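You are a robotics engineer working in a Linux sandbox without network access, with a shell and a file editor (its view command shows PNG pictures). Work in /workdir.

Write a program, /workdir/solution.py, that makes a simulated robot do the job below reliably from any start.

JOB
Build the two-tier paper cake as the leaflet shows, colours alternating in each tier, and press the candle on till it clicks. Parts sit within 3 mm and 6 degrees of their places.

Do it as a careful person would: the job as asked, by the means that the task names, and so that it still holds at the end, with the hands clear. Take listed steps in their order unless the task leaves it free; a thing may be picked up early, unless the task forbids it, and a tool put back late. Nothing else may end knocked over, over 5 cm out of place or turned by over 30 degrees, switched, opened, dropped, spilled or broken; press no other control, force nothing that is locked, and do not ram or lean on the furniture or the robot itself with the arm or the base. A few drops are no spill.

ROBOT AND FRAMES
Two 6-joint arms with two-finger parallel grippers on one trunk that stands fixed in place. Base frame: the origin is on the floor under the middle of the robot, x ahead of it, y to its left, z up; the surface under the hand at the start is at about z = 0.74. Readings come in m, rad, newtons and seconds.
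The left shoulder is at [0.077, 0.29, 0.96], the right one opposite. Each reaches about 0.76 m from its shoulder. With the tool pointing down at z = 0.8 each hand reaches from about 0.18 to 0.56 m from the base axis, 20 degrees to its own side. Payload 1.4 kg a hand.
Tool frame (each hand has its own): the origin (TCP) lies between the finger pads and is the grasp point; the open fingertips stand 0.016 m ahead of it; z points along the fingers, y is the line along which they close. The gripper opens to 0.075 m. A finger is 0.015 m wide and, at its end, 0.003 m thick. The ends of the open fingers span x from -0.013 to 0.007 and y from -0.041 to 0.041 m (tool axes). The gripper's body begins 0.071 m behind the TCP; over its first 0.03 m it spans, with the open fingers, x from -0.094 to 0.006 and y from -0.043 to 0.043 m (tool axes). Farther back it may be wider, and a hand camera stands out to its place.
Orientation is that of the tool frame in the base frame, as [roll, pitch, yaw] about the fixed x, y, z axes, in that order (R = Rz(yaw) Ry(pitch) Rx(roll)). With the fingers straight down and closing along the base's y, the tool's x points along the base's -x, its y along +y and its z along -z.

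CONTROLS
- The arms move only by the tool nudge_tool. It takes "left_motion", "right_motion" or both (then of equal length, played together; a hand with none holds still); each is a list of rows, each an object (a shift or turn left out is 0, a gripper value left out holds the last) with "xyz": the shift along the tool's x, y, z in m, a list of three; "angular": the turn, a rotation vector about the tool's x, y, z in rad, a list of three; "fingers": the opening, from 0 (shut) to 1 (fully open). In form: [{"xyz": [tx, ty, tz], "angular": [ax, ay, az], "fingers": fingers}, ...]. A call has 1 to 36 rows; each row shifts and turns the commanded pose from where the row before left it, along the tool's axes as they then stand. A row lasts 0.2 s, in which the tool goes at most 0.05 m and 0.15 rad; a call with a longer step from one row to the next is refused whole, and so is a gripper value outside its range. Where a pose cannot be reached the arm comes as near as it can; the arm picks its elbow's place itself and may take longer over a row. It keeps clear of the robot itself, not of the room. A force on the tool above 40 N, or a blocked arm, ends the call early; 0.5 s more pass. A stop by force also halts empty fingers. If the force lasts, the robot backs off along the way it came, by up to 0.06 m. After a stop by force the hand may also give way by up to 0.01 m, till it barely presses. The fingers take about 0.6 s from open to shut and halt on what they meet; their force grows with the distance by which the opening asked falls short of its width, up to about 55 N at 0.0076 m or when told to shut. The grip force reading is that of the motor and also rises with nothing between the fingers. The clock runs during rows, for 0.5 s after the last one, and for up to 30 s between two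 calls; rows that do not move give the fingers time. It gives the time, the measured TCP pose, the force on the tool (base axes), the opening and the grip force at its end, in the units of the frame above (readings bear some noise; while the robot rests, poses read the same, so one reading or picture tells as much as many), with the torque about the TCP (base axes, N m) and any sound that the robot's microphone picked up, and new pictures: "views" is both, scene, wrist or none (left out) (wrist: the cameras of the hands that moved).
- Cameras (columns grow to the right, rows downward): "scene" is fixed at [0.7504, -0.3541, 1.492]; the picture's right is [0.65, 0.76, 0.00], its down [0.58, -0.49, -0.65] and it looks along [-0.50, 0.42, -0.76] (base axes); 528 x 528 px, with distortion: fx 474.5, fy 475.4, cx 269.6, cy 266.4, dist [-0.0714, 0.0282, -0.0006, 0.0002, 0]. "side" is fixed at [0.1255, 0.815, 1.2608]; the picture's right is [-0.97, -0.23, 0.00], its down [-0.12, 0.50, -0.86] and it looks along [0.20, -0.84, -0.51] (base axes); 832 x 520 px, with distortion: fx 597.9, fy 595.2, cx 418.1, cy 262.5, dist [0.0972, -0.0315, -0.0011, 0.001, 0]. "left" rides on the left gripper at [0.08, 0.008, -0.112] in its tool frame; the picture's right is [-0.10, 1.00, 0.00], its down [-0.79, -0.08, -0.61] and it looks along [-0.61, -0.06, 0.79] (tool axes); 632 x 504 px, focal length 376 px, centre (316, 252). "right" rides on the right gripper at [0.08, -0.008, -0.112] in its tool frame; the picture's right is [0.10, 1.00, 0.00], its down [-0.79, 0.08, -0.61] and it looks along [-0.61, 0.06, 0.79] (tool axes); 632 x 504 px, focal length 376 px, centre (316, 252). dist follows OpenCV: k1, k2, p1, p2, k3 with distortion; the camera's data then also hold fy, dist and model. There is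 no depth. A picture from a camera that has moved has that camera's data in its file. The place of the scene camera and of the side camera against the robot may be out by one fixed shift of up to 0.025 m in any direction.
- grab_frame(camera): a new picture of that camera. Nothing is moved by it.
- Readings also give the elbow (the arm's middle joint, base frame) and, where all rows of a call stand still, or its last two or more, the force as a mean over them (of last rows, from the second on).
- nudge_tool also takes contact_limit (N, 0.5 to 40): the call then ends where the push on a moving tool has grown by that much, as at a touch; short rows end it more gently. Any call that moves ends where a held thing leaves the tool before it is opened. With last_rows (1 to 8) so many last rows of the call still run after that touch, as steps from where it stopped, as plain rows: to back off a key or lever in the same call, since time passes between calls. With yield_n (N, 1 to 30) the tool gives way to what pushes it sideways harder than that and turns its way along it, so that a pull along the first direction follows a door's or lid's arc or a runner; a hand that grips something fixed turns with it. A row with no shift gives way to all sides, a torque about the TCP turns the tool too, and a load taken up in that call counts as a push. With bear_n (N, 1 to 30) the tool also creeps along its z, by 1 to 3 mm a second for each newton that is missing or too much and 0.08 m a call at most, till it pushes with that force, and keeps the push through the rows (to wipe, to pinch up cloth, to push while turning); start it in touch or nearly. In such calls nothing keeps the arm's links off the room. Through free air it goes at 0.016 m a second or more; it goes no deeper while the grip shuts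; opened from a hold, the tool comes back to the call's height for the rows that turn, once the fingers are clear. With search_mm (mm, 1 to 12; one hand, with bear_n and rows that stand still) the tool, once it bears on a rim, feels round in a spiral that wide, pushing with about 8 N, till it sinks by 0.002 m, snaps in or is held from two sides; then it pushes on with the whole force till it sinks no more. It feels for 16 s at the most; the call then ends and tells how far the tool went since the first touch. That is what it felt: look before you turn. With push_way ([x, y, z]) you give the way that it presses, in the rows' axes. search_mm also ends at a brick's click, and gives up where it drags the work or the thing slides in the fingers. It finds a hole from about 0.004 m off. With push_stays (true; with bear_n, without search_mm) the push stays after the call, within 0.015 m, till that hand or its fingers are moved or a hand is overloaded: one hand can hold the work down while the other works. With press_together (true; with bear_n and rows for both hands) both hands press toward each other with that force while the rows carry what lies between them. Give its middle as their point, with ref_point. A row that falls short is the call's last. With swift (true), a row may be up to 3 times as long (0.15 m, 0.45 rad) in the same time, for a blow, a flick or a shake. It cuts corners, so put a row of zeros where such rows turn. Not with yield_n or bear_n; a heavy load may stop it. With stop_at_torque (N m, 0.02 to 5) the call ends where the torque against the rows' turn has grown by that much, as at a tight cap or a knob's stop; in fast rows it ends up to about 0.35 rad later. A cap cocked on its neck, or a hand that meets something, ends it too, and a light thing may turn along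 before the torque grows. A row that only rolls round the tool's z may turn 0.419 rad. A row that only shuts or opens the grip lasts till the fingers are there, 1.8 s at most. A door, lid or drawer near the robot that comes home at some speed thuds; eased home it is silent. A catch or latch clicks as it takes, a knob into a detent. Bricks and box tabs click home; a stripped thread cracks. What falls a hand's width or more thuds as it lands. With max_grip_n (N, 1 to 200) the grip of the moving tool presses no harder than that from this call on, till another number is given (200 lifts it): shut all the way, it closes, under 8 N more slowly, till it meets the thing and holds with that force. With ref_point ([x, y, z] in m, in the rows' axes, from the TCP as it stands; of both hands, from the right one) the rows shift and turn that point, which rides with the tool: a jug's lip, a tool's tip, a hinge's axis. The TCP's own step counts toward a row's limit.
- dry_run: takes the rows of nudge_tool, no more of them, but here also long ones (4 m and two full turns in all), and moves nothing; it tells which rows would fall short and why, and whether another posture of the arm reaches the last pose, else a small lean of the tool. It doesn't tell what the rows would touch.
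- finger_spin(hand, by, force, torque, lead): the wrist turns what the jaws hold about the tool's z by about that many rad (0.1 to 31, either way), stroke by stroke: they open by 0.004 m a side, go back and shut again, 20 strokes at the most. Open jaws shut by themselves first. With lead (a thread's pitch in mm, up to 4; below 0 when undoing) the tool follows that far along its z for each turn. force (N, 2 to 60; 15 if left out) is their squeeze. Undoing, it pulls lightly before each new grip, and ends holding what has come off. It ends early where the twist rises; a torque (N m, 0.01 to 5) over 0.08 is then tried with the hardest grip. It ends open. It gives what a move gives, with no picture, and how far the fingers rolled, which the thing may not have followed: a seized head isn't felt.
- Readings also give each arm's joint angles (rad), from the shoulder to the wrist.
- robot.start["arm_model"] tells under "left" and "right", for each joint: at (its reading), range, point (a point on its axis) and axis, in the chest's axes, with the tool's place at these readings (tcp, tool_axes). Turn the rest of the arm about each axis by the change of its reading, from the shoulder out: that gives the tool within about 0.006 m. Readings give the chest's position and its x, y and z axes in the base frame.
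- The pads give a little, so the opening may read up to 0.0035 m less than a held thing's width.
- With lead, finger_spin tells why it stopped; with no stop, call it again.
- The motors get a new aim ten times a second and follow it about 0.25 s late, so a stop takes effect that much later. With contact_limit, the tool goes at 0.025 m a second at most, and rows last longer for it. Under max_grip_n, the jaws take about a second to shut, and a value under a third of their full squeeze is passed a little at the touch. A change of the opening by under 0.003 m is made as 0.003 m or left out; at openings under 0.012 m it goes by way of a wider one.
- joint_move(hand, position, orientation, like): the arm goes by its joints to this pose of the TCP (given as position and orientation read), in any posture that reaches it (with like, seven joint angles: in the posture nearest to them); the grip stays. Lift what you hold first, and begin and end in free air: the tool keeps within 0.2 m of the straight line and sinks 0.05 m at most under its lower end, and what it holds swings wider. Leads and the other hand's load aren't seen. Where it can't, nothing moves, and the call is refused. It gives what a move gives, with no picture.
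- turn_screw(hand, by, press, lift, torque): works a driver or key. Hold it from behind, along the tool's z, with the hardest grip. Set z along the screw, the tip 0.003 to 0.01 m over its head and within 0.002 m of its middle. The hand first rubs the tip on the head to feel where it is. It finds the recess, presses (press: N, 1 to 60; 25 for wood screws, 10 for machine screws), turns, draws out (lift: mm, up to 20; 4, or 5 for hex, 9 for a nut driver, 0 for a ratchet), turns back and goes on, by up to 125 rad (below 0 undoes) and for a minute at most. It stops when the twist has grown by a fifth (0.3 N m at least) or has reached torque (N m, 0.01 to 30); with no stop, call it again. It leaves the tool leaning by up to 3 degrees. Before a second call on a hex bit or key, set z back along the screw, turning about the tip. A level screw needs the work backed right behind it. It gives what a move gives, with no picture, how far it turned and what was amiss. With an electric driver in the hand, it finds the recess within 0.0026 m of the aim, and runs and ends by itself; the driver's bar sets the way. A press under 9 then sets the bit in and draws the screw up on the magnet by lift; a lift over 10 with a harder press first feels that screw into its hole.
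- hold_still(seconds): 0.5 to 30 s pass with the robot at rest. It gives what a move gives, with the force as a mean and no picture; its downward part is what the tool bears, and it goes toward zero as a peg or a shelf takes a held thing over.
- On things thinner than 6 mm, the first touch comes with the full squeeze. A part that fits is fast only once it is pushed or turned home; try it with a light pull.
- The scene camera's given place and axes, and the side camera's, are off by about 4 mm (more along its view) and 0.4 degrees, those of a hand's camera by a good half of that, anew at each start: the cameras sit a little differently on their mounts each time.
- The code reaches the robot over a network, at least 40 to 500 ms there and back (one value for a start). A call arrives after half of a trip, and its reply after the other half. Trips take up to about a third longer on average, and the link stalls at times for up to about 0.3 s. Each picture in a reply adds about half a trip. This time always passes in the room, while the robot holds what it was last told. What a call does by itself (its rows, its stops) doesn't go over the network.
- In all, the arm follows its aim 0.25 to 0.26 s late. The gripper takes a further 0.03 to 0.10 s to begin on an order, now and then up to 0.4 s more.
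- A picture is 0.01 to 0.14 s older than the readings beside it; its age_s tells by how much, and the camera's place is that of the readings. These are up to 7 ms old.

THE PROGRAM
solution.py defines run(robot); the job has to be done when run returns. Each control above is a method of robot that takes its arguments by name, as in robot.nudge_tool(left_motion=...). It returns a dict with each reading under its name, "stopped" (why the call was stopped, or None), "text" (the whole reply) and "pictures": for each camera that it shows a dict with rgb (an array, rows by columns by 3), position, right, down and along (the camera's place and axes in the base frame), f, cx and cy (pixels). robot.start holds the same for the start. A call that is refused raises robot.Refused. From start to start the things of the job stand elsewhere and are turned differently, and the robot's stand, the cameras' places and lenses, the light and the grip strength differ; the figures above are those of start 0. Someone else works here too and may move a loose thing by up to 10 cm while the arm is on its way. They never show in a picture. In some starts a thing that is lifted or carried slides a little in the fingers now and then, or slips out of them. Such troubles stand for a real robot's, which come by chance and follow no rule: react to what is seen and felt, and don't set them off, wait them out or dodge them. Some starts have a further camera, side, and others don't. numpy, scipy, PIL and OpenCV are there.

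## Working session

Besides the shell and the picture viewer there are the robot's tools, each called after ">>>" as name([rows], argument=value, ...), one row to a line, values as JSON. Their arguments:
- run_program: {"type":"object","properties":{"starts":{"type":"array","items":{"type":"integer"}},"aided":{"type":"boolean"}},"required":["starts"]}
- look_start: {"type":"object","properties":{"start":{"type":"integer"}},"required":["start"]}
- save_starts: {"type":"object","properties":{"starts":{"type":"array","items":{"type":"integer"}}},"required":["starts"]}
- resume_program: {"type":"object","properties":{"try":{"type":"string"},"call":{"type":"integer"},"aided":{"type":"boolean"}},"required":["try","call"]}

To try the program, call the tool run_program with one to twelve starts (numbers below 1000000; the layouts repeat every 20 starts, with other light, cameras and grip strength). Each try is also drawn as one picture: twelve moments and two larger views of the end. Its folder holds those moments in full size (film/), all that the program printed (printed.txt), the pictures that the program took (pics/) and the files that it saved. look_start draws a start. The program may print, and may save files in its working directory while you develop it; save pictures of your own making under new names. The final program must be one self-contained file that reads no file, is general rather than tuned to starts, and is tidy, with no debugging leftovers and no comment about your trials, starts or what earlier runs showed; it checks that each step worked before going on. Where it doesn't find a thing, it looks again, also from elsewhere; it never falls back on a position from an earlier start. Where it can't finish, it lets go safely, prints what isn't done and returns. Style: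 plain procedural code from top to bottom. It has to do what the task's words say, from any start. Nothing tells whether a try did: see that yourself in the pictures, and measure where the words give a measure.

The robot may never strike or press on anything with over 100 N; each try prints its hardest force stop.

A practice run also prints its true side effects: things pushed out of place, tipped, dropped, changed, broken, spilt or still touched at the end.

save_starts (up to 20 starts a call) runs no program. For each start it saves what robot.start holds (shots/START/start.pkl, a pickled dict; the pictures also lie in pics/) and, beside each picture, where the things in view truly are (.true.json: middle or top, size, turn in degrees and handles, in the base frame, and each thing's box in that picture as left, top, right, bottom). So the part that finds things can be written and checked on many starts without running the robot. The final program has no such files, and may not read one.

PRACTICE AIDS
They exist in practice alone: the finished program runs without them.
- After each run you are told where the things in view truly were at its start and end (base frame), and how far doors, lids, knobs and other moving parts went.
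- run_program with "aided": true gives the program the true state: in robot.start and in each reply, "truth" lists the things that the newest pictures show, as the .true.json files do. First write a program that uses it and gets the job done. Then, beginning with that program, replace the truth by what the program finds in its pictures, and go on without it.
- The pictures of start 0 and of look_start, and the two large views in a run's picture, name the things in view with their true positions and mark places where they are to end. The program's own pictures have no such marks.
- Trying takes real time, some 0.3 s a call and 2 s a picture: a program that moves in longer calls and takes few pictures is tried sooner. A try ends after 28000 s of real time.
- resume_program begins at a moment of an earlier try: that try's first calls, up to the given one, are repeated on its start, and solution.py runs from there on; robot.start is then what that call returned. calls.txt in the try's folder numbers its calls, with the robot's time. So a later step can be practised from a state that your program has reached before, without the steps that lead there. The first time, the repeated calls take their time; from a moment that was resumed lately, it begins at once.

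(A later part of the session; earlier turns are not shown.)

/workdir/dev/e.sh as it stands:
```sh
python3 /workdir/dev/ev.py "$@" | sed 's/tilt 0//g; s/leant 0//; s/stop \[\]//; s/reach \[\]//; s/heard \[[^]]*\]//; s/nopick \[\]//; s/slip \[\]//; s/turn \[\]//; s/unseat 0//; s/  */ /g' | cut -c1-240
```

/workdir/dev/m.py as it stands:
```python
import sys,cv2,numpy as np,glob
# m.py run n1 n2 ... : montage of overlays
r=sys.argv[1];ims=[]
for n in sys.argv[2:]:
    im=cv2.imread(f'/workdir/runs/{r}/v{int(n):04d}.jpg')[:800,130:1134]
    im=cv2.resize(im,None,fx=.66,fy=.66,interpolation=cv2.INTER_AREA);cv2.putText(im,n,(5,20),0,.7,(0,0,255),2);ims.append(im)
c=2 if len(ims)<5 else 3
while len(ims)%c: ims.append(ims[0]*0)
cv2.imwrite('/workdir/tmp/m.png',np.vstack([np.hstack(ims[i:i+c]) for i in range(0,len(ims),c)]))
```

>>> run_program(starts=[200,201,202,203,204,205,206,207,209,210,212,213], aided=true)

```text
start 200: the program ran to its end; ended at 1008 s after 617 calls; force stops 0; side effects: none; picture: runs/031_start200/film.png
truly, at the start (base frame, m): gold cake drum middle [0.27, 0.071, 0.804], turned 4.0 degrees; large pink cake wedge middle [0.211, 0.233, 0.772], turned 1.0 degrees; large brown cake wedge middle [0.213, 0.313, 0.772], turned -179.0 degrees; large pink cake wedge middle [0.307, 0.315, 0.772], turned 1.0 degrees; large brown cake wedge middle [0.208, 0.393, 0.772], turned 1.0 degrees; large pink cake wedge middle [0.309, 0.395, 0.772], turned -179.0 degrees; large brown cake wedge middle [0.312, 0.235, 0.772], turned -179.0 degrees; large pink cake wedge middle [0.407, 0.237, 0.772], turned 1.0 degrees; large brown cake wedge middle [0.409, 0.318, 0.772], turned -179.0 degrees; small tier board middle [0.389, -0.231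, 0.778], turned -89.0 degrees; small yellow cake wedge middle [0.215, -0.107, 0.768], turned 10.0 degrees; small white cake wedge middle [0.217, -0.186, 0.768], turned -6.0 degrees; small yellow cake wedge middle [0.285, -0.105, 0.768], turned -10.0 degrees; small white cake wedge middle [0.219, -0.267, 0.768], turned 7.0 degrees; small yellow cake wedge middle [0.289, -0.266, 0.768], turned 13.0 degrees; small white cake wedge middle [0.287, -0.185, 0.768], turned -3.0 degrees
truly, at the end (base frame, m): gold cake drum middle [0.271, 0.069, 0.804], turned 4.0 degrees; large pink cake wedge middle [0.269, 0.118, 0.784], turned 92.0 degrees; large brown cake wedge middle [0.235, 0.102, 0.784], turned 138.0 degrees; large pink cake wedge middle [0.272, 0.02, 0.784], turned -88.0 degrees; large brown cake wedge middle [0.305, 0.105, 0.784], turned 47.0 degrees; large pink cake wedge middle [0.221, 0.067, 0.784], turned -178.0 degrees; large brown cake wedge middle [0.237, 0.033, 0.784], turned -133.0 degrees; large pink cake wedge middle [0.32, 0.071, 0.784], turned 1.0 degrees; large brown cake wedge middle [0.307, 0.036, 0.784], turned -43.0 degrees; small tier board middle [0.271, 0.069, 0.823], turned -149.0 degrees; small yellow cake wedge middle [0.272, 0.038, 0.824], turned -90.0 degrees; small white cake wedge middle [0.245, 0.053, 0.824], turned -149.0 degrees; small yellow cake wedge middle [0.299, 0.086, 0.824], turned 31.0 degrees; small white cake wedge middle [0.298, 0.055, 0.824], turned -29.0 degrees; small yellow cake wedge middle [0.243, 0.084, 0.824], turned 152.0 degrees; small white cake wedge middle [0.27, 0.101, 0.824], turned 92.0 degrees
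The cake is built and the candle is on.
calls 617 cpu 94

start 201: the program ran to its end; ended at 1091 s after 562 calls; force stops 0; side effects: none; picture: runs/031_start201/film.png
truly, at the start (base frame, m): gold cake drum middle [0.437, 0.167, 0.804], turned -114.0 degrees; large pink cake wedge middle [0.33, 0.342, 0.772], turned -2.0 degrees; large brown cake wedge middle [0.335, 0.422, 0.772], turned 178.0 degrees; large pink cake wedge middle [0.43, 0.419, 0.772], turned -2.0 degrees; large brown cake wedge middle [0.335, 0.502, 0.772], turned -2.0 degrees; large pink cake wedge middle [0.436, 0.499, 0.772], turned 178.0 degrees; large brown cake wedge middle [0.431, 0.339, 0.772], turned 178.0 degrees; large pink cake wedge middle [0.526, 0.336, 0.772], turned -2.0 degrees; large brown cake wedge middle [0.531, 0.416, 0.772], turned 178.0 degrees; small tier board middle [0.502, -0.157, 0.778], turned -49.0 degrees; small yellow cake wedge middle [0.317, 0.002, 0.768], turned 7.0 degrees; small white cake wedge middle [0.314, -0.078, 0.768], turned -9.0 degrees; small yellow cake wedge middle [0.387, 0.0, 0.768], turned -13.0 degrees; small white cake wedge middle [0.312, -0.158, 0.768], turned 4.0 degrees; small yellow cake wedge middle [0.382, -0.161, 0.768], turned 10.0 degrees; small white cake wedge middle [0.37, -0.308, 0.763], turned 79.0 degrees
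truly, at the end (base frame, m): gold cake drum middle [0.437, 0.168, 0.804], turned -114.0 degrees; large pink cake wedge middle [0.435, 0.119, 0.784], turned -92.0 degrees; large brown cake wedge middle [0.473, 0.202, 0.784], turned 44.0 degrees; large pink cake wedge middle [0.437, 0.217, 0.784], turned 89.0 degrees; large brown cake wedge middle [0.401, 0.133, 0.784], turned -137.0 degrees; large pink cake wedge middle [0.387, 0.168, 0.784], turned 179.0 degrees; large brown cake wedge middle [0.403, 0.202, 0.784], turned 134.0 degrees; large pink cake wedge middle [0.486, 0.166, 0.784], turned -1.0 degrees; large brown cake wedge middle [0.47, 0.131, 0.784], turned -47.0 degrees; small tier board middle [0.437, 0.167, 0.823], turned -21.0 degrees; small yellow cake wedge middle [0.409, 0.185, 0.824], turned 149.0 degrees; small white cake wedge middle [0.437, 0.198, 0.824], turned 89.0 degrees; small yellow cake wedge middle [0.436, 0.136, 0.824], turned -91.0 degrees; small white cake wedge middle [0.464, 0.152, 0.824], turned -30.0 degrees; small yellow cake wedge middle [0.464, 0.184, 0.824], turned 28.0 degrees; small white cake wedge middle [0.409, 0.153, 0.824], turned -151.0 degrees
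The cake is built and the candle is on.
calls 562 cpu 99

start 202: the program ran to its end; ended at 1235 s after 670 calls; force stops 0; side effects: none; picture: runs/031_start202/film.png
truly, at the start (base frame, m): gold cake drum middle [0.493, 0.075, 0.804], turned -92.0 degrees; large pink cake wedge middle [0.379, 0.247, 0.772], turned -2.0 degrees; large brown cake wedge middle [0.385, 0.327, 0.772], turned 178.0 degrees; large pink cake wedge middle [0.479, 0.323, 0.772], turned -2.0 degrees; large brown cake wedge middle [0.384, 0.407, 0.772], turned -2.0 degrees; large pink cake wedge middle [0.485, 0.403, 0.772], turned 178.0 degrees; large brown cake wedge middle [0.48, 0.243, 0.772], turned 178.0 degrees; large pink cake wedge middle [0.575, 0.24, 0.772], turned -2.0 degrees; large brown cake wedge middle [0.581, 0.32, 0.772], turned 178.0 degrees; small tier board middle [0.557, -0.248, 0.778], turned -78.0 degrees; small yellow cake wedge middle [0.364, -0.093, 0.768], turned 7.0 degrees; small white cake wedge middle [0.362, -0.173, 0.768], turned -9.0 degrees; small yellow cake wedge middle [0.434, -0.095, 0.768], turned -13.0 degrees; small white cake wedge middle [0.359, -0.253, 0.768], turned 4.0 degrees; small yellow cake wedge middle [0.429, -0.256, 0.768], turned 10.0 degrees; small white cake wedge middle [0.432, -0.175, 0.768], turned -6.0 degrees
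truly, at the end (base frame, m): gold cake drum middle [0.493, 0.075, 0.804], turned -92.0 degrees; large pink cake wedge middle [0.494, 0.124, 0.784], turned 89.0 degrees; large brown cake wedge middle [0.456, 0.04, 0.784], turned -136.0 degrees; large pink cake wedge middle [0.443, 0.076, 0.784], turned 178.0 degrees; large brown cake wedge middle [0.525, 0.039, 0.784], turned -48.0 degrees; large pink cake wedge middle [0.49, 0.024, 0.784], turned -93.0 degrees; large brown cake wedge middle [0.459, 0.111, 0.784], turned 133.0 degrees; large pink cake wedge middle [0.542, 0.073, 0.784], turned -2.0 degrees; large brown cake wedge middle [0.528, 0.109, 0.784], turned 44.0 degrees; small tier board middle [0.492, 0.075, 0.823], turned -28.0 degrees; small yellow cake wedge middle [0.466, 0.093, 0.824], turned 149.0 degrees; small white cake wedge middle [0.493, 0.106, 0.824], turned 89.0 degrees; small yellow cake wedge middle [0.519, 0.09, 0.824], turned 30.0 degrees; small white cake wedge middle [0.465, 0.06, 0.824], turned -150.0 degrees; small yellow cake wedge middle [0.491, 0.043, 0.824], turned -91.0 degrees; small white cake wedge middle [0.519, 0.058, 0.824], turned -31.0 degrees
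the pink part slipped out of the fingers
the brown part slipped out of the fingers
The cake is built and the candle is on.
calls 670 cpu 115

start 203: the program ran to its end; ended at 1347 s after 768 calls; force stops 0; side effects: none; picture: runs/031_start203/film.png
truly, at the start (base frame, m): gold cake drum middle [0.384, 0.112, 0.804], turned -88.0 degrees; large pink cake wedge middle [0.258, 0.276, 0.772], turned 2.0 degrees; large brown cake wedge middle [0.258, 0.356, 0.772], turned -178.0 degrees; large pink cake wedge middle [0.353, 0.359, 0.772], turned 2.0 degrees; large brown cake wedge middle [0.252, 0.436, 0.772], turned 2.0 degrees; large pink cake wedge middle [0.353, 0.439, 0.772], turned -178.0 degrees; large brown cake wedge middle [0.359, 0.28, 0.772], turned -178.0 degrees; large pink cake wedge middle [0.454, 0.283, 0.772], turned 2.0 degrees; large brown cake wedge middle [0.454, 0.363, 0.772], turned -178.0 degrees; small tier board middle [0.443, -0.186, 0.778], turned -88.0 degrees; small yellow cake wedge middle [0.268, -0.065, 0.768], turned 11.0 degrees; small white cake wedge middle [0.27, -0.144, 0.768], turned -5.0 degrees; small yellow cake wedge middle [0.337, -0.061, 0.768], turned -9.0 degrees; small white cake wedge middle [0.274, -0.224, 0.768], turned 8.0 degrees; small yellow cake wedge middle [0.344, -0.222, 0.768], turned 14.0 degrees; small white cake wedge middle [0.34, -0.141, 0.768], turned -2.0 degrees
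truly, at the end (base frame, m): gold cake drum middle [0.384, 0.112, 0.804], turned -88.0 degrees; large pink cake wedge middle [0.382, 0.161, 0.784], turned 92.0 degrees; large brown cake wedge middle [0.351, 0.075, 0.784], turned -133.0 degrees; large pink cake wedge middle [0.433, 0.114, 0.784], turned 2.0 degrees; large brown cake wedge middle [0.418, 0.148, 0.784], turned 47.0 degrees; large pink cake wedge middle [0.335, 0.11, 0.784], turned -178.0 degrees; large brown cake wedge middle [0.42, 0.078, 0.784], turned -43.0 degrees; large pink cake wedge middle [0.386, 0.063, 0.784], turned -88.0 degrees; large brown cake wedge middle [0.347, 0.146, 0.784], turned 137.0 degrees; small tier board middle [0.385, 0.112, 0.823], turned -40.0 degrees; small yellow cake wedge middle [0.357, 0.127, 0.824], turned 152.0 degrees; small white cake wedge middle [0.412, 0.098, 0.824], turned -28.0 degrees; small yellow cake wedge middle [0.412, 0.129, 0.824], turned 32.0 degrees; small white cake wedge middle [0.358, 0.095, 0.824], turned -147.0 degrees; small yellow cake wedge middle [0.386, 0.08, 0.824], turned -88.0 degrees; small white cake wedge middle [0.383, 0.143, 0.824], turned 92.0 degrees
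Not done, as the candle part was not found. Not on the cake: candle.
calls 768 cpu 101

start 204: the program ran to its end; ended at 1045 s after 593 calls; force stops 0; side effects: none; picture: runs/031_start204/film.png
truly, at the start (base frame, m): gold cake drum middle [0.338, 0.089, 0.804], turned -94.0 degrees; large pink cake wedge middle [0.23, 0.264, 0.772], turned -4.0 degrees; large brown cake wedge middle [0.238, 0.344, 0.772], turned 176.0 degrees; large pink cake wedge middle [0.333, 0.338, 0.772], turned -4.0 degrees; large brown cake wedge middle [0.24, 0.424, 0.772], turned -4.0 degrees; large pink cake wedge middle [0.341, 0.418, 0.772], turned 176.0 degrees; large brown cake wedge middle [0.331, 0.258, 0.772], turned 176.0 degrees; large pink cake wedge middle [0.425, 0.252, 0.772], turned -4.0 degrees; large brown cake wedge middle [0.434, 0.331, 0.772], turned 176.0 degrees; small tier board middle [0.387, -0.228, 0.778], turned -74.0 degrees; small yellow cake wedge middle [0.205, -0.075, 0.768], turned 5.0 degrees; small white cake wedge middle [0.199, -0.154, 0.768], turned -11.0 degrees; small yellow cake wedge middle [0.275, -0.079, 0.768], turned -15.0 degrees; small white cake wedge middle [0.194, -0.235, 0.768], turned 2.0 degrees; small yellow cake wedge middle [0.264, -0.239, 0.768], turned 8.0 degrees; small white cake wedge middle [0.269, -0.159, 0.768], turned -8.0 degrees
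truly, at the end (base frame, m): gold cake drum middle [0.338, 0.089, 0.804], turned -94.0 degrees; large pink cake wedge middle [0.342, 0.138, 0.784], turned 86.0 degrees; large brown cake wedge middle [0.306, 0.126, 0.784], turned 130.0 degrees; large pink cake wedge middle [0.334, 0.039, 0.784], turned -94.0 degrees; large brown cake wedge middle [0.376, 0.121, 0.784], turned 40.0 degrees; large pink cake wedge middle [0.289, 0.093, 0.784], turned 176.0 degrees; large brown cake wedge middle [0.37, 0.051, 0.784], turned -49.0 degrees; large pink cake wedge middle [0.388, 0.085, 0.784], turned -4.0 degrees; large brown cake wedge middle [0.3, 0.057, 0.784], turned -139.0 degrees; small tier board middle [0.339, 0.089, 0.823], turned 75.0 degrees; small yellow cake wedge middle [0.312, 0.106, 0.824], turned 147.0 degrees; small white cake wedge middle [0.311, 0.075, 0.824], turned -154.0 degrees; small yellow cake wedge middle [0.367, 0.102, 0.824], turned 26.0 degrees; small white cake wedge middle [0.364, 0.071, 0.824], turned -34.0 degrees; small yellow cake wedge middle [0.336, 0.057, 0.824], turned -94.0 degrees; small white cake wedge middle [0.34, 0.12, 0.824], turned 86.0 degrees
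The cake is built and the candle is on.
calls 593 cpu 98

start 205: the program ran to its end; ended at 900 s after 502 calls; force stops 0; side effects: none; picture: runs/031_start205/film.png
truly, at the start (base frame, m): gold cake drum middle [0.384, 0.175, 0.804], turned -17.0 degrees; large pink cake wedge middle [0.298, 0.342, 0.772], turned 2.0 degrees; large brown cake wedge middle [0.298, 0.422, 0.772], turned -178.0 degrees; large pink cake wedge middle [0.393, 0.426, 0.772], turned 2.0 degrees; large brown cake wedge middle [0.292, 0.502, 0.772], turned 2.0 degrees; large pink cake wedge middle [0.393, 0.506, 0.772], turned -178.0 degrees; large brown cake wedge middle [0.399, 0.346, 0.772], turned -178.0 degrees; large pink cake wedge middle [0.494, 0.35, 0.772], turned 2.0 degrees; large brown cake wedge middle [0.494, 0.43, 0.772], turned -178.0 degrees; small tier board middle [0.5, -0.133, 0.778], turned -11.0 degrees; small yellow cake wedge middle [0.309, 0.002, 0.768], turned 11.0 degrees; small white cake wedge middle [0.312, -0.078, 0.768], turned -5.0 degrees; small yellow cake wedge middle [0.379, 0.005, 0.768], turned -9.0 degrees; small white cake wedge middle [0.315, -0.158, 0.768], turned 8.0 degrees; small yellow cake wedge middle [0.385, -0.156, 0.768], turned 14.0 degrees; small white cake wedge middle [0.382, -0.075, 0.768], turned -2.0 degrees
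truly, at the end (base frame, m): gold cake drum middle [0.383, 0.175, 0.804], turned -17.0 degrees; large pink cake wedge middle [0.433, 0.179, 0.784], turned 3.0 degrees; large brown cake wedge middle [0.422, 0.143, 0.784], turned -42.0 degrees; large pink cake wedge middle [0.385, 0.126, 0.784], turned -87.0 degrees; large brown cake wedge middle [0.416, 0.212, 0.784], turned 48.0 degrees; large pink cake wedge middle [0.334, 0.172, 0.784], turned -177.0 degrees; large brown cake wedge middle [0.347, 0.207, 0.784], turned 138.0 degrees; large pink cake wedge middle [0.38, 0.224, 0.784], turned 93.0 degrees; large brown cake wedge middle [0.349, 0.138, 0.784], turned -132.0 degrees; small tier board middle [0.383, 0.175, 0.823], turned 19.0 degrees; small yellow cake wedge middle [0.385, 0.144, 0.824], turned -86.0 degrees; small white cake wedge middle [0.357, 0.158, 0.824], turned -145.0 degrees; small yellow cake wedge middle [0.409, 0.192, 0.824], turned 33.0 degrees; small white cake wedge middle [0.41, 0.162, 0.824], turned -27.0 degrees; small yellow cake wedge middle [0.354, 0.189, 0.824], turned 154.0 degrees; small white cake wedge middle [0.38, 0.206, 0.824], turned 93.0 degrees
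The cake is built and the candle is on.
calls 502 cpu 78

start 206: the program ran to its end; ended at 1113 s after 604 calls; force stops 0; side effects: none; picture: runs/031_start206/film.png
truly, at the start (base frame, m): gold cake drum middle [0.441, 0.109, 0.804], turned -107.0 degrees; large pink cake wedge middle [0.373, 0.281, 0.772], turned -1.0 degrees; large brown cake wedge middle [0.377, 0.361, 0.772], turned 179.0 degrees; large pink cake wedge middle [0.472, 0.361, 0.772], turned -1.0 degrees; large brown cake wedge middle [0.375, 0.441, 0.772], turned -1.0 degrees; large pink cake wedge middle [0.476, 0.441, 0.772], turned 179.0 degrees; large brown cake wedge middle [0.475, 0.281, 0.772], turned 179.0 degrees; large pink cake wedge middle [0.569, 0.28, 0.772], turned -1.0 degrees; large brown cake wedge middle [0.573, 0.36, 0.772], turned 179.0 degrees; small tier board middle [0.537, -0.188, 0.778], turned -91.0 degrees; small yellow cake wedge middle [0.367, -0.059, 0.768], turned 8.0 degrees; small white cake wedge middle [0.366, -0.138, 0.768], turned -8.0 degrees; small yellow cake wedge middle [0.437, -0.059, 0.768], turned -12.0 degrees; small white cake wedge middle [0.365, -0.219, 0.768], turned 5.0 degrees; small yellow cake wedge middle [0.435, -0.254, 0.768], turned -80.0 degrees; small white cake wedge middle [0.436, -0.139, 0.768], turned -5.0 degrees
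truly, at the end (base frame, m): gold cake drum middle [0.441, 0.109, 0.804], turned -107.0 degrees; large pink cake wedge middle [0.442, 0.058, 0.784], turned -90.0 degrees; large brown cake wedge middle [0.477, 0.074, 0.784], turned -45.0 degrees; large pink cake wedge middle [0.491, 0.11, 0.784], turned 0.0 degrees; large brown cake wedge middle [0.475, 0.144, 0.784], turned 45.0 degrees; large pink cake wedge middle [0.441, 0.158, 0.784], turned 90.0 degrees; large brown cake wedge middle [0.405, 0.074, 0.784], turned -136.0 degrees; large pink cake wedge middle [0.392, 0.109, 0.784], turned 179.0 degrees; large brown cake wedge middle [0.407, 0.144, 0.784], turned 135.0 degrees; small tier board middle [0.441, 0.109, 0.823], turned -62.0 degrees; small yellow cake wedge middle [0.414, 0.126, 0.824], turned 149.0 degrees; small white cake wedge middle [0.47, 0.093, 0.824], turned -29.0 degrees; small yellow cake wedge middle [0.468, 0.124, 0.824], turned 30.0 degrees; small white cake wedge middle [0.414, 0.092, 0.824], turned -150.0 degrees; small yellow cake wedge middle [0.442, 0.077, 0.824], turned -90.0 degrees; small white cake wedge middle [0.441, 0.14, 0.824], turned 90.0 degrees
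The cake is built and the candle is on.
calls 604 cpu 88

start 207: the program ran to its end; ended at 1049 s after 588 calls; force stops 0; side effects: none; picture: runs/031_start207/film.png
truly, at the start (base frame, m): gold cake drum middle [0.44, 0.098, 0.804], turned 179.0 degrees; large pink cake wedge middle [0.323, 0.292, 0.772], turned 0.0 degrees; large brown cake wedge middle [0.327, 0.372, 0.772], turned 180.0 degrees; large pink cake wedge middle [0.421, 0.371, 0.772], turned 0.0 degrees; large brown cake wedge middle [0.324, 0.452, 0.772], turned 0.0 degrees; large pink cake wedge middle [0.425, 0.451, 0.772], turned 180.0 degrees; large brown cake wedge middle [0.424, 0.291, 0.772], turned 180.0 degrees; large pink cake wedge middle [0.519, 0.291, 0.772], turned 0.0 degrees; large brown cake wedge middle [0.522, 0.371, 0.772], turned 180.0 degrees; small tier board middle [0.487, -0.177, 0.778], turned -90.0 degrees; small yellow cake wedge middle [0.317, -0.048, 0.768], turned 9.0 degrees; small white cake wedge middle [0.317, -0.128, 0.768], turned -7.0 degrees; small yellow cake wedge middle [0.387, -0.048, 0.768], turned -11.0 degrees; small white cake wedge middle [0.316, -0.208, 0.768], turned 6.0 degrees; small yellow cake wedge middle [0.386, -0.209, 0.768], turned 12.0 degrees; small white cake wedge middle [0.387, -0.128, 0.768], turned -4.0 degrees
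truly, at the end (base frame, m): gold cake drum middle [0.44, 0.098, 0.804], turned 179.0 degrees; large pink cake wedge middle [0.439, 0.049, 0.784], turned -91.0 degrees; large brown cake wedge middle [0.475, 0.064, 0.784], turned -46.0 degrees; large pink cake wedge middle [0.49, 0.098, 0.784], turned 0.0 degrees; large brown cake wedge middle [0.476, 0.132, 0.784], turned 45.0 degrees; large pink cake wedge middle [0.391, 0.099, 0.784], turned 179.0 degrees; large brown cake wedge middle [0.405, 0.065, 0.784], turned -135.0 degrees; large pink cake wedge middle [0.441, 0.148, 0.784], turned 90.0 degrees; large brown cake wedge middle [0.406, 0.134, 0.784], turned 135.0 degrees; small tier board middle [0.439, 0.099, 0.823], turned -62.0 degrees; small yellow cake wedge middle [0.438, 0.067, 0.824], turned -92.0 degrees; small white cake wedge middle [0.44, 0.13, 0.824], turned 88.0 degrees; small yellow cake wedge middle [0.467, 0.113, 0.824], turned 28.0 degrees; small white cake wedge middle [0.412, 0.084, 0.824], turned -152.0 degrees; small yellow cake wedge middle [0.413, 0.115, 0.824], turned 148.0 degrees; small white cake wedge middle [0.466, 0.083, 0.824], turned -32.0 degrees
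The cake is built and the candle is on.
calls 588 cpu 83

start 209: the program ran to its end; ended at 1188 s after 562 calls; force stops 0; side effects: none; picture: runs/031_start209/film.png
truly, at the start (base frame, m): gold cake drum middle [0.438, -0.029, 0.804], turned -88.0 degrees; large pink cake wedge middle [0.313, 0.135, 0.772], turned 2.0 degrees; large brown cake wedge middle [0.314, 0.215, 0.772], turned -178.0 degrees; large pink cake wedge middle [0.408, 0.218, 0.772], turned 2.0 degrees; large brown cake wedge middle [0.308, 0.295, 0.772], turned 2.0 degrees; large pink cake wedge middle [0.409, 0.298, 0.772], turned -178.0 degrees; large brown cake wedge middle [0.414, 0.138, 0.772], turned -178.0 degrees; large pink cake wedge middle [0.509, 0.142, 0.772], turned 2.0 degrees; large brown cake wedge middle [0.51, 0.222, 0.772], turned -178.0 degrees; small tier board middle [0.496, -0.327, 0.778], turned -88.0 degrees; small yellow cake wedge middle [0.321, -0.205, 0.768], turned 11.0 degrees; small white cake wedge middle [0.324, -0.285, 0.768], turned -5.0 degrees; small yellow cake wedge middle [0.391, -0.202, 0.768], turned -9.0 degrees; small white cake wedge middle [0.327, -0.365, 0.768], turned 8.0 degrees; small yellow cake wedge middle [0.397, -0.363, 0.768], turned 14.0 degrees; small white cake wedge middle [0.394, -0.282, 0.768], turned -2.0 degrees
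truly, at the end (base frame, m): gold cake drum middle [0.438, -0.029, 0.804], turned -88.0 degrees; large pink cake wedge middle [0.439, -0.079, 0.784], turned -88.0 degrees; large brown cake wedge middle [0.402, 0.005, 0.784], turned 137.0 degrees; large pink cake wedge middle [0.436, 0.021, 0.784], turned 92.0 degrees; large brown cake wedge middle [0.475, -0.063, 0.784], turned -43.0 degrees; large pink cake wedge middle [0.389, -0.03, 0.784], turned -179.0 degrees; large brown cake wedge middle [0.404, -0.064, 0.784], turned -134.0 degrees; large pink cake wedge middle [0.489, -0.027, 0.784], turned 1.0 degrees; large brown cake wedge middle [0.471, 0.008, 0.784], turned 47.0 degrees; small tier board middle [0.438, -0.029, 0.823], turned 122.0 degrees; small yellow cake wedge middle [0.409, -0.014, 0.824], turned 151.0 degrees; small white cake wedge middle [0.411, -0.045, 0.824], turned -150.0 degrees; small yellow cake wedge middle [0.438, -0.061, 0.824], turned -88.0 degrees; small white cake wedge middle [0.464, -0.044, 0.824], turned -29.0 degrees; small yellow cake wedge middle [0.464, -0.013, 0.824], turned 31.0 degrees; small white cake wedge middle [0.436, 0.003, 0.824], turned 91.0 degrees
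The cake is built and the candle is on.
calls 562 cpu 102

start 210: the program ran to its end; ended at 989 s after 569 calls; force stops 0; side effects: none; picture: runs/031_start210/film.png
truly, at the start (base frame, m): gold cake drum middle [0.385, 0.097, 0.804], turned -90.0 degrees; large pink cake wedge middle [0.265, 0.265, 0.772], turned 0.0 degrees; large brown cake wedge middle [0.269, 0.345, 0.772], turned 180.0 degrees; large pink cake wedge middle [0.364, 0.345, 0.772], turned 0.0 degrees; large brown cake wedge middle [0.266, 0.425, 0.772], turned 0.0 degrees; large pink cake wedge middle [0.367, 0.425, 0.772], turned 180.0 degrees; large brown cake wedge middle [0.367, 0.265, 0.772], turned 180.0 degrees; large pink cake wedge middle [0.461, 0.264, 0.772], turned 0.0 degrees; large brown cake wedge middle [0.465, 0.344, 0.772], turned 180.0 degrees; small tier board middle [0.432, -0.203, 0.778], turned -90.0 degrees; small yellow cake wedge middle [0.261, -0.075, 0.768], turned 9.0 degrees; small white cake wedge middle [0.261, -0.155, 0.768], turned -7.0 degrees; small yellow cake wedge middle [0.331, -0.075, 0.768], turned -11.0 degrees; small white cake wedge middle [0.261, -0.235, 0.768], turned 6.0 degrees; small yellow cake wedge middle [0.331, -0.236, 0.768], turned 12.0 degrees; small white cake wedge middle [0.331, -0.155, 0.768], turned -4.0 degrees
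truly, at the end (base frame, m): gold cake drum middle [0.384, 0.097, 0.804], turned -90.0 degrees; large pink cake wedge middle [0.385, 0.146, 0.784], turned 89.0 degrees; large brown cake wedge middle [0.348, 0.062, 0.784], turned -137.0 degrees; large pink cake wedge middle [0.383, 0.048, 0.784], turned -91.0 degrees; large brown cake wedge middle [0.42, 0.13, 0.784], turned 44.0 degrees; large pink cake wedge middle [0.335, 0.099, 0.784], turned 179.0 degrees; large brown cake wedge middle [0.419, 0.06, 0.784], turned -46.0 degrees; large pink cake wedge middle [0.435, 0.096, 0.784], turned -1.0 degrees; large brown cake wedge middle [0.35, 0.133, 0.784], turned 134.0 degrees; small tier board middle [0.384, 0.096, 0.823], turned 121.0 degrees; small yellow cake wedge middle [0.412, 0.11, 0.824], turned 28.0 degrees; small white cake wedge middle [0.411, 0.08, 0.824], turned -31.0 degrees; small yellow cake wedge middle [0.384, 0.065, 0.824], turned -91.0 degrees; small white cake wedge middle [0.357, 0.08, 0.824], turned -151.0 degrees; small yellow cake wedge middle [0.358, 0.112, 0.824], turned 148.0 degrees; small white cake wedge middle [0.385, 0.127, 0.824], turned 88.0 degrees
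The cake is built and the candle is on.
calls 569 cpu 91

start 212: the program ran to its end; ended at 1077 s after 522 calls; force stops 0; side effects: none; picture: runs/031_start212/film.png
truly, at the start (base frame, m): gold cake drum middle [0.447, 0.093, 0.804], turned -90.0 degrees; large pink cake wedge middle [0.327, 0.261, 0.772], turned 0.0 degrees; large brown cake wedge middle [0.33, 0.341, 0.772], turned -180.0 degrees; large pink cake wedge middle [0.425, 0.341, 0.772], turned 0.0 degrees; large brown cake wedge middle [0.326, 0.421, 0.772], turned 0.0 degrees; large pink cake wedge middle [0.428, 0.421, 0.772], turned -180.0 degrees; large brown cake wedge middle [0.428, 0.261, 0.772], turned -180.0 degrees; large pink cake wedge middle [0.523, 0.261, 0.772], turned 0.0 degrees; large brown cake wedge middle [0.526, 0.341, 0.772], turned -180.0 degrees; small tier board middle [0.519, -0.245, 0.777], turned -32.0 degrees; small yellow cake wedge middle [0.325, -0.08, 0.768], turned 9.0 degrees; small white cake wedge middle [0.325, -0.159, 0.768], turned -7.0 degrees; small yellow cake wedge middle [0.395, -0.078, 0.768], turned -11.0 degrees; small white cake wedge middle [0.326, -0.24, 0.768], turned 6.0 degrees; small yellow cake wedge middle [0.396, -0.24, 0.768], turned 12.0 degrees; small white cake wedge middle [0.395, -0.159, 0.768], turned -4.0 degrees
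truly, at the end (base frame, m): gold cake drum middle [0.447, 0.093, 0.804], turned -90.0 degrees; large pink cake wedge middle [0.446, 0.044, 0.784], turned -90.0 degrees; large brown cake wedge middle [0.412, 0.058, 0.784], turned -135.0 degrees; large pink cake wedge middle [0.496, 0.093, 0.784], turned 0.0 degrees; large brown cake wedge middle [0.481, 0.057, 0.784], turned -46.0 degrees; large pink cake wedge middle [0.397, 0.093, 0.784], turned 180.0 degrees; large brown cake wedge middle [0.412, 0.128, 0.784], turned 135.0 degrees; large pink cake wedge middle [0.446, 0.143, 0.784], turned 90.0 degrees; large brown cake wedge middle [0.482, 0.128, 0.784], turned 45.0 degrees; small tier board middle [0.447, 0.094, 0.823], turned 13.0 degrees; small yellow cake wedge middle [0.419, 0.11, 0.824], turned 150.0 degrees; small white cake wedge middle [0.446, 0.124, 0.824], turned 90.0 degrees; small yellow cake wedge middle [0.474, 0.109, 0.824], turned 30.0 degrees; small white cake wedge middle [0.42, 0.077, 0.824], turned -149.0 degrees; small yellow cake wedge middle [0.448, 0.063, 0.824], turned -89.0 degrees; small white cake wedge middle [0.474, 0.078, 0.824], turned -29.0 degrees
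The cake is built and the candle is on.
calls 522 cpu 76

start 213: the program ran to its end; ended at 1356 s after 714 calls; force stops 0; side effects: none; picture: runs/031_start213/film.png
truly, at the start (base frame, m): gold cake drum middle [0.55, 0.11, 0.804], turned -90.0 degrees; large pink cake wedge middle [0.43, 0.278, 0.772], turned 0.0 degrees; large brown cake wedge middle [0.434, 0.358, 0.772], turned -180.0 degrees; large pink cake wedge middle [0.528, 0.358, 0.772], turned 0.0 degrees; large brown cake wedge middle [0.43, 0.438, 0.772], turned 0.0 degrees; large pink cake wedge middle [0.532, 0.438, 0.772], turned -180.0 degrees; large brown cake wedge middle [0.532, 0.278, 0.772], turned -180.0 degrees; large pink cake wedge middle [0.626, 0.278, 0.772], turned 0.0 degrees; large brown cake wedge middle [0.63, 0.358, 0.772], turned 180.0 degrees; small tier board middle [0.622, -0.194, 0.778], turned 171.0 degrees; small yellow cake wedge middle [0.427, -0.062, 0.768], turned 9.0 degrees; small white cake wedge middle [0.427, -0.142, 0.768], turned -7.0 degrees; small yellow cake wedge middle [0.497, -0.061, 0.768], turned -11.0 degrees; small white cake wedge middle [0.427, -0.222, 0.768], turned 6.0 degrees; small yellow cake wedge middle [0.495, -0.178, 0.768], turned -148.0 degrees; small white cake wedge middle [0.657, -0.073, 0.768], turned 1.0 degrees
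truly, at the end (base frame, m): gold cake drum middle [0.55, 0.11, 0.804], turned -90.0 degrees; large pink cake wedge middle [0.501, 0.11, 0.784], turned 180.0 degrees; large brown cake wedge middle [0.585, 0.144, 0.784], turned 44.0 degrees; large pink cake wedge middle [0.55, 0.16, 0.784], turned 90.0 degrees; large brown cake wedge middle [0.585, 0.075, 0.784], turned -45.0 degrees; large pink cake wedge middle [0.549, 0.06, 0.784], turned -90.0 degrees; large brown cake wedge middle [0.514, 0.145, 0.784], turned 135.0 degrees; large pink cake wedge middle [0.599, 0.11, 0.784], turned -1.0 degrees; large brown cake wedge middle [0.514, 0.074, 0.784], turned -136.0 degrees; small tier board middle [0.55, 0.11, 0.823], turned -160.0 degrees; small yellow cake wedge middle [0.522, 0.126, 0.824], turned 149.0 degrees; small white cake wedge middle [0.577, 0.095, 0.824], turned -31.0 degrees; small yellow cake wedge middle [0.577, 0.125, 0.824], turned 29.0 degrees; small white cake wedge middle [0.523, 0.094, 0.824], turned -151.0 degrees; small yellow cake wedge middle [0.55, 0.079, 0.824], turned -91.0 degrees; small white cake wedge middle [0.549, 0.141, 0.824], turned 90.0 degrees
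The cake is built and the candle is on.
calls 714 cpu 151
```

```bash
cd /workdir; bash dev/e.sh 031
```

```text
031_start200 large 8/8 max 0.9mm 1.0deg small 6/6 max 1.4mm 1.8deg phase -0.2 | plans 16 relay 0 insp 5 trim 0 est 1.5/1.7 [] OK
031_start201 large 8/8 max 1.8mm 0.7deg small 6/6 max 1.8mm 1.2deg phase 0.5 | plans 18 relay 1 insp 5 trim 0 nopick ['117'] est 1.7/1.2 [] OK
031_start202 large 8/8 max 2.0mm 1.1deg small 6/6 max 2.0mm 2.0deg phase -0.1 | plans 21 relay 2 insp 6 trim 0 turn ['4.5', '0.1'] nopick ['86'] slip ['121', '303'] est 1.5/1.8 [7] OK
031_start203 large 8/8 max 0.9mm 0.3deg small 6/6 max 1.2mm 0.6deg phase 0.1 | plans 17 relay 0 insp 4 trim 0 nopick ['560', '576'] est 1.4/0.9 [] Not done, as the candle part was not found. Not on the cake: candle.
031_start204 large 8/8 max 0.7mm 0.7deg small 6/6 max 1.5mm 0.9deg phase 0.7 | plans 17 relay 0 insp 5 trim 0 nopick ['145'] est 1.5/1.2 [] OK
031_start205 large 8/8 max 2.0mm 0.6deg small 6/6 max 1.7mm 1.0deg phase 0.4 | plans 16 relay 0 insp 5 trim 0 est 1.6/1.5 [] OK
031_start206 large 8/8 max 1.7mm 1.3deg small 6/6 max 1.5mm 1.3deg phase 0.0 | plans 16 relay 0 insp 5 trim 3 est 1.3/1.4 [] OK
031_start207 large 8/8 max 1.7mm 1.0deg small 6/6 max 1.9mm 0.3deg phase -0.8 | plans 17 relay 0 insp 6 trim 0 turn ['4.8', '0.4'] nopick ['185'] est 1.2/1.3 [] OK
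031_start209 large 8/8 max 1.6mm 0.9deg small 6/6 max 1.8mm 1.4deg phase -0.5 | plans 17 relay 1 insp 5 trim 0 est 1.6/2.2 [] OK
031_start210 large 8/8 max 1.6mm 0.5deg small 6/6 max 2.3mm 0.8deg phase 0.4 | plans 18 relay 0 insp 5 trim 0 nopick ['302', '512'] est 1.1/0.8 [] OK
031_start212 large 8/8 max 1.3mm 0.8deg small 6/6 max 1.8mm 0.8deg phase 1.0 | plans 17 relay 0 insp 5 trim 0 nopick ['387'] est 1.5/1.3 [] OK
031_start213 large 8/8 max 1.4mm 0.9deg small 6/6 max 1.1mm 1.5deg phase 0.6 | plans 20 relay 3 insp 5 trim 3 nopick ['53'] est 1.2/2.4 [] OK
```

```bash
cd /workdir; grep -v " dry " runs/031_start203/trace.txt | awk '$1>=544 && $1<=600' | cut -c1-170; python3 dev/m.py 031_start203 $(grep " look " runs/031_start203/trace.txt | awk '$1>=550 && $1<=580 {print $1}' | head -9)
```

```text
 544  919.8 travel right [ 250. -360.  960.] [ 1.8  0.5  1.7 -0.3 -0.7 -0.3] q [-0.24 -0.13  2.02  1.24  1.58 -0.22]
 546  925.1 travel left [382. 105. 907.] [ 3.9 -0.8  1.4 -0.3 -0.4 -0.2] q [0.48 0.67 1.22 1.31 1.57 0.54]
 547  925.1 look left 1:0.73 2:0.74 3:0.74 5:0.69 6:0.64 7:0.75 8:0.71 9:0.78 10:0.82 11:0.78 12:0.73 13:0.82 14:0.79 15:0.82 16:0.73 
 547  925.1 SEATED 1:0.4/0.3 2:0.9/0.5 3:0.8/0.6 4:0.5/0.1 5:0.5/0.4 6:0.2/0.2 7:0.9/0.2 8:1.4/0.5 9:0.5/0.2 10:0.7/0.5 11:0.5/0.3 12:0.6/0.8 13:0.5/0.4 14:0.9/0.6 15:0.4
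 547  925.1 PLAN left candle#16 seat 0 lean -18 spin 330 cost 1.00 cpu 1.1
 548  930.7 travel left [429. -56. 850.] [ 3.5 -1.6  3.7 -0.6 -0.1 -0. ] q [0.78 0.94 0.95 0.93 1.69 0.23]
 549  930.7 look left 16:0.75 
 550  933.0 glide z835 [ 6.7 -1.5  7.5 -0.6 -0.7 -0.3] F [0.2, -0.6, 1.1] gap 30.0
 551  933.0 look left 16:0.75 
 552  937.1 glide z769 [ 5.  -2.3  4.5 -0.7 -0.2  0.7] F [-2.2, 2.1, -0.4] gap 30.0
 553  937.1 look left 16:0.70 
 560  947.2 settle False 7 [ 4.  -3.2  3.2 -0.6 -0.5 -0. ]
 560  947.2 PICK False gap 30.0 0.0
 562  951.4 glide z822 [ 2.7 -1.8 -4.6  0.   0.1  0. ] F [2.5, -3.2, -0.5] gap 30.0
 563  951.4 look left 16:0.73 
 563  951.4 SEATED 1:0.4/0.3 2:0.9/0.5 3:0.8/0.6 4:0.5/0.1 5:0.5/0.4 6:0.2/0.2 7:0.9/0.2 8:1.4/0.5 9:0.5/0.2 10:0.7/0.5 11:0.5/0.3 12:0.6/0.8 13:0.5/0.4 14:0.9/0.6 15:0.4
 563  951.4 PLAN left candle#16 seat 0 lean 9 spin 210 cost 1.43 cpu 1.1
 564  959.6 travel left [436. -69. 849.] [ 3.5 -0.  -9.1  0.3  0.5  0.2] q [ 0.92  1.22  0.49  1.41  1.77 -1.72]
 565  959.6 look left 0:0.50 1:0.72 5:0.66 7:0.67 16:0.63 
 566  961.6 glide z834 [ 5.1  0.4 -6.7  0.1  0.2 -0.1] F [1.8, -3.0, -0.1] gap 30.0
 567  961.6 look left 0:0.49 1:0.69 5:0.72 7:0.68 16:0.70 
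 568  965.2 glide z768 [ 9.4 -3.2 37.8  1.  -4.  -0.1] F [-1.6, -2.2, 10.4] gap 30.2
 569  965.2 look left 0:0.47 1:0.68 16:0.62 
 576  975.7 settle False 7 [ 1.5  4.1 -5.1  2.  -0.9 -0.2]
 576  975.7 PICK False gap 29.7 0.0
 578  979.9 glide z813 [ 2.5 -3.3 -0.4 -0.4  0.  -0.1] F [-0.1, -0.9, -0.3] gap 30.0
 579  979.9 look left 0:0.49 1:0.66 5:0.75 7:0.72 
 579  979.9 SEATED 1:0.3/0.2 2:0.9/0.5 3:0.8/0.6 4:0.5/0.1 5:0.5/0.4 6:0.2/0.2 7:0.9/0.2 8:1.4/0.5 9:0.5/0.2 10:0.7/0.5 11:0.5/0.3 12:0.6/0.8 13:0.5/0.4 14:0.9/0.6 15:0.4
 582  990.9 travel left [250. 440. 960.] [ 1.1 -1.8 -3.5  0.6 -0.7  0. ] q [-0.5  -0.01  1.94  1.19  1.62 -0.52]
 584  995.4 travel right [384. -76. 956.] [ 2.3  0.2 -0.7  0.1 -0.2  0.2] q [0.58 0.56 1.18 1.3  1.59 0.27]
 585  995.4 look right 0:0.69 1:0.81 3:0.73 4:0.79 5:0.75 7:0.73 9:0.69 10:0.66 11:0.69 12:0.68 13:0.73 14:0.75 15:0.83 
 587 1000.6 travel right [ 250. -360.  960.] [-0.7  0.1  1.7 -0.5 -0.5  0.1] q [-0.25 -0.13  2.03  1.24  1.58 -0.23]
 589 1005.5 travel left [370.  86. 962.] [ 2.8 -1.1 -1.  -0.3  0.1  0. ] q [0.59 0.61 1.1  1.42 1.62 0.24]
 590 1005.5 look left 0:0.71 1:0.76 2:0.75 3:0.69 5:0.73 7:0.75 8:0.76 9:0.76 10:0.78 11:0.74 12:0.77 13:0.79 14:0.77 15:0.82 
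 591 1009.2 travel left [312. 264. 965.] [ 2.  -0.1 -2.2 -0.2 -0.2 -0.1] q [0.15 0.2  1.7  1.34 1.61 0.06]
 592 1009.2 look left 0:0.77 1:0.77 2:0.82 4:0.77 6:0.73 7:0.71 8:0.67 9:0.82 10:0.76 12:0.73 13:0.85 15:0.79 16:0.11? 
 593 1012.8 travel left [430. 265. 962.] [ 0.8 -0.1  1.1  0.  -0.2  0. ] q [0.11 0.58 1.13 1.42 1.62 0.04]
 594 1012.8 look left 0:0.81 2:0.81 3:0.70 5:0.72 8:0.76 9:0.74 10:0.73 11:0.75 12:0.61 13:0.83 14:0.80 
 596 1017.1 travel left [250. 440. 960.] [ 0.7 -3.3 -4.2  0.1  0.1  0.3] q [-0.5   0.    1.93  1.21  1.62 -0.52]
 598 1020.8 travel right [ 311. -147.  964.] [ 1.8 -0.3  0.2 -0.1 -0.   0.1] q [0.5  0.34 1.51 1.39 1.55 0.21]
 599 1020.8 look right 0:0.83 4:0.81 6:0.63 7:0.77 9:0.80 10:0.70 12:0.82 13:0.77 15:0.81 
 600 1024.0 travel right [ 409. -154.  956.] [ 1.1 -0.1  1.4 -0.1 -0.2  0. ] q [0.38 0.49 1.29 1.26 1.59 0.19]
```

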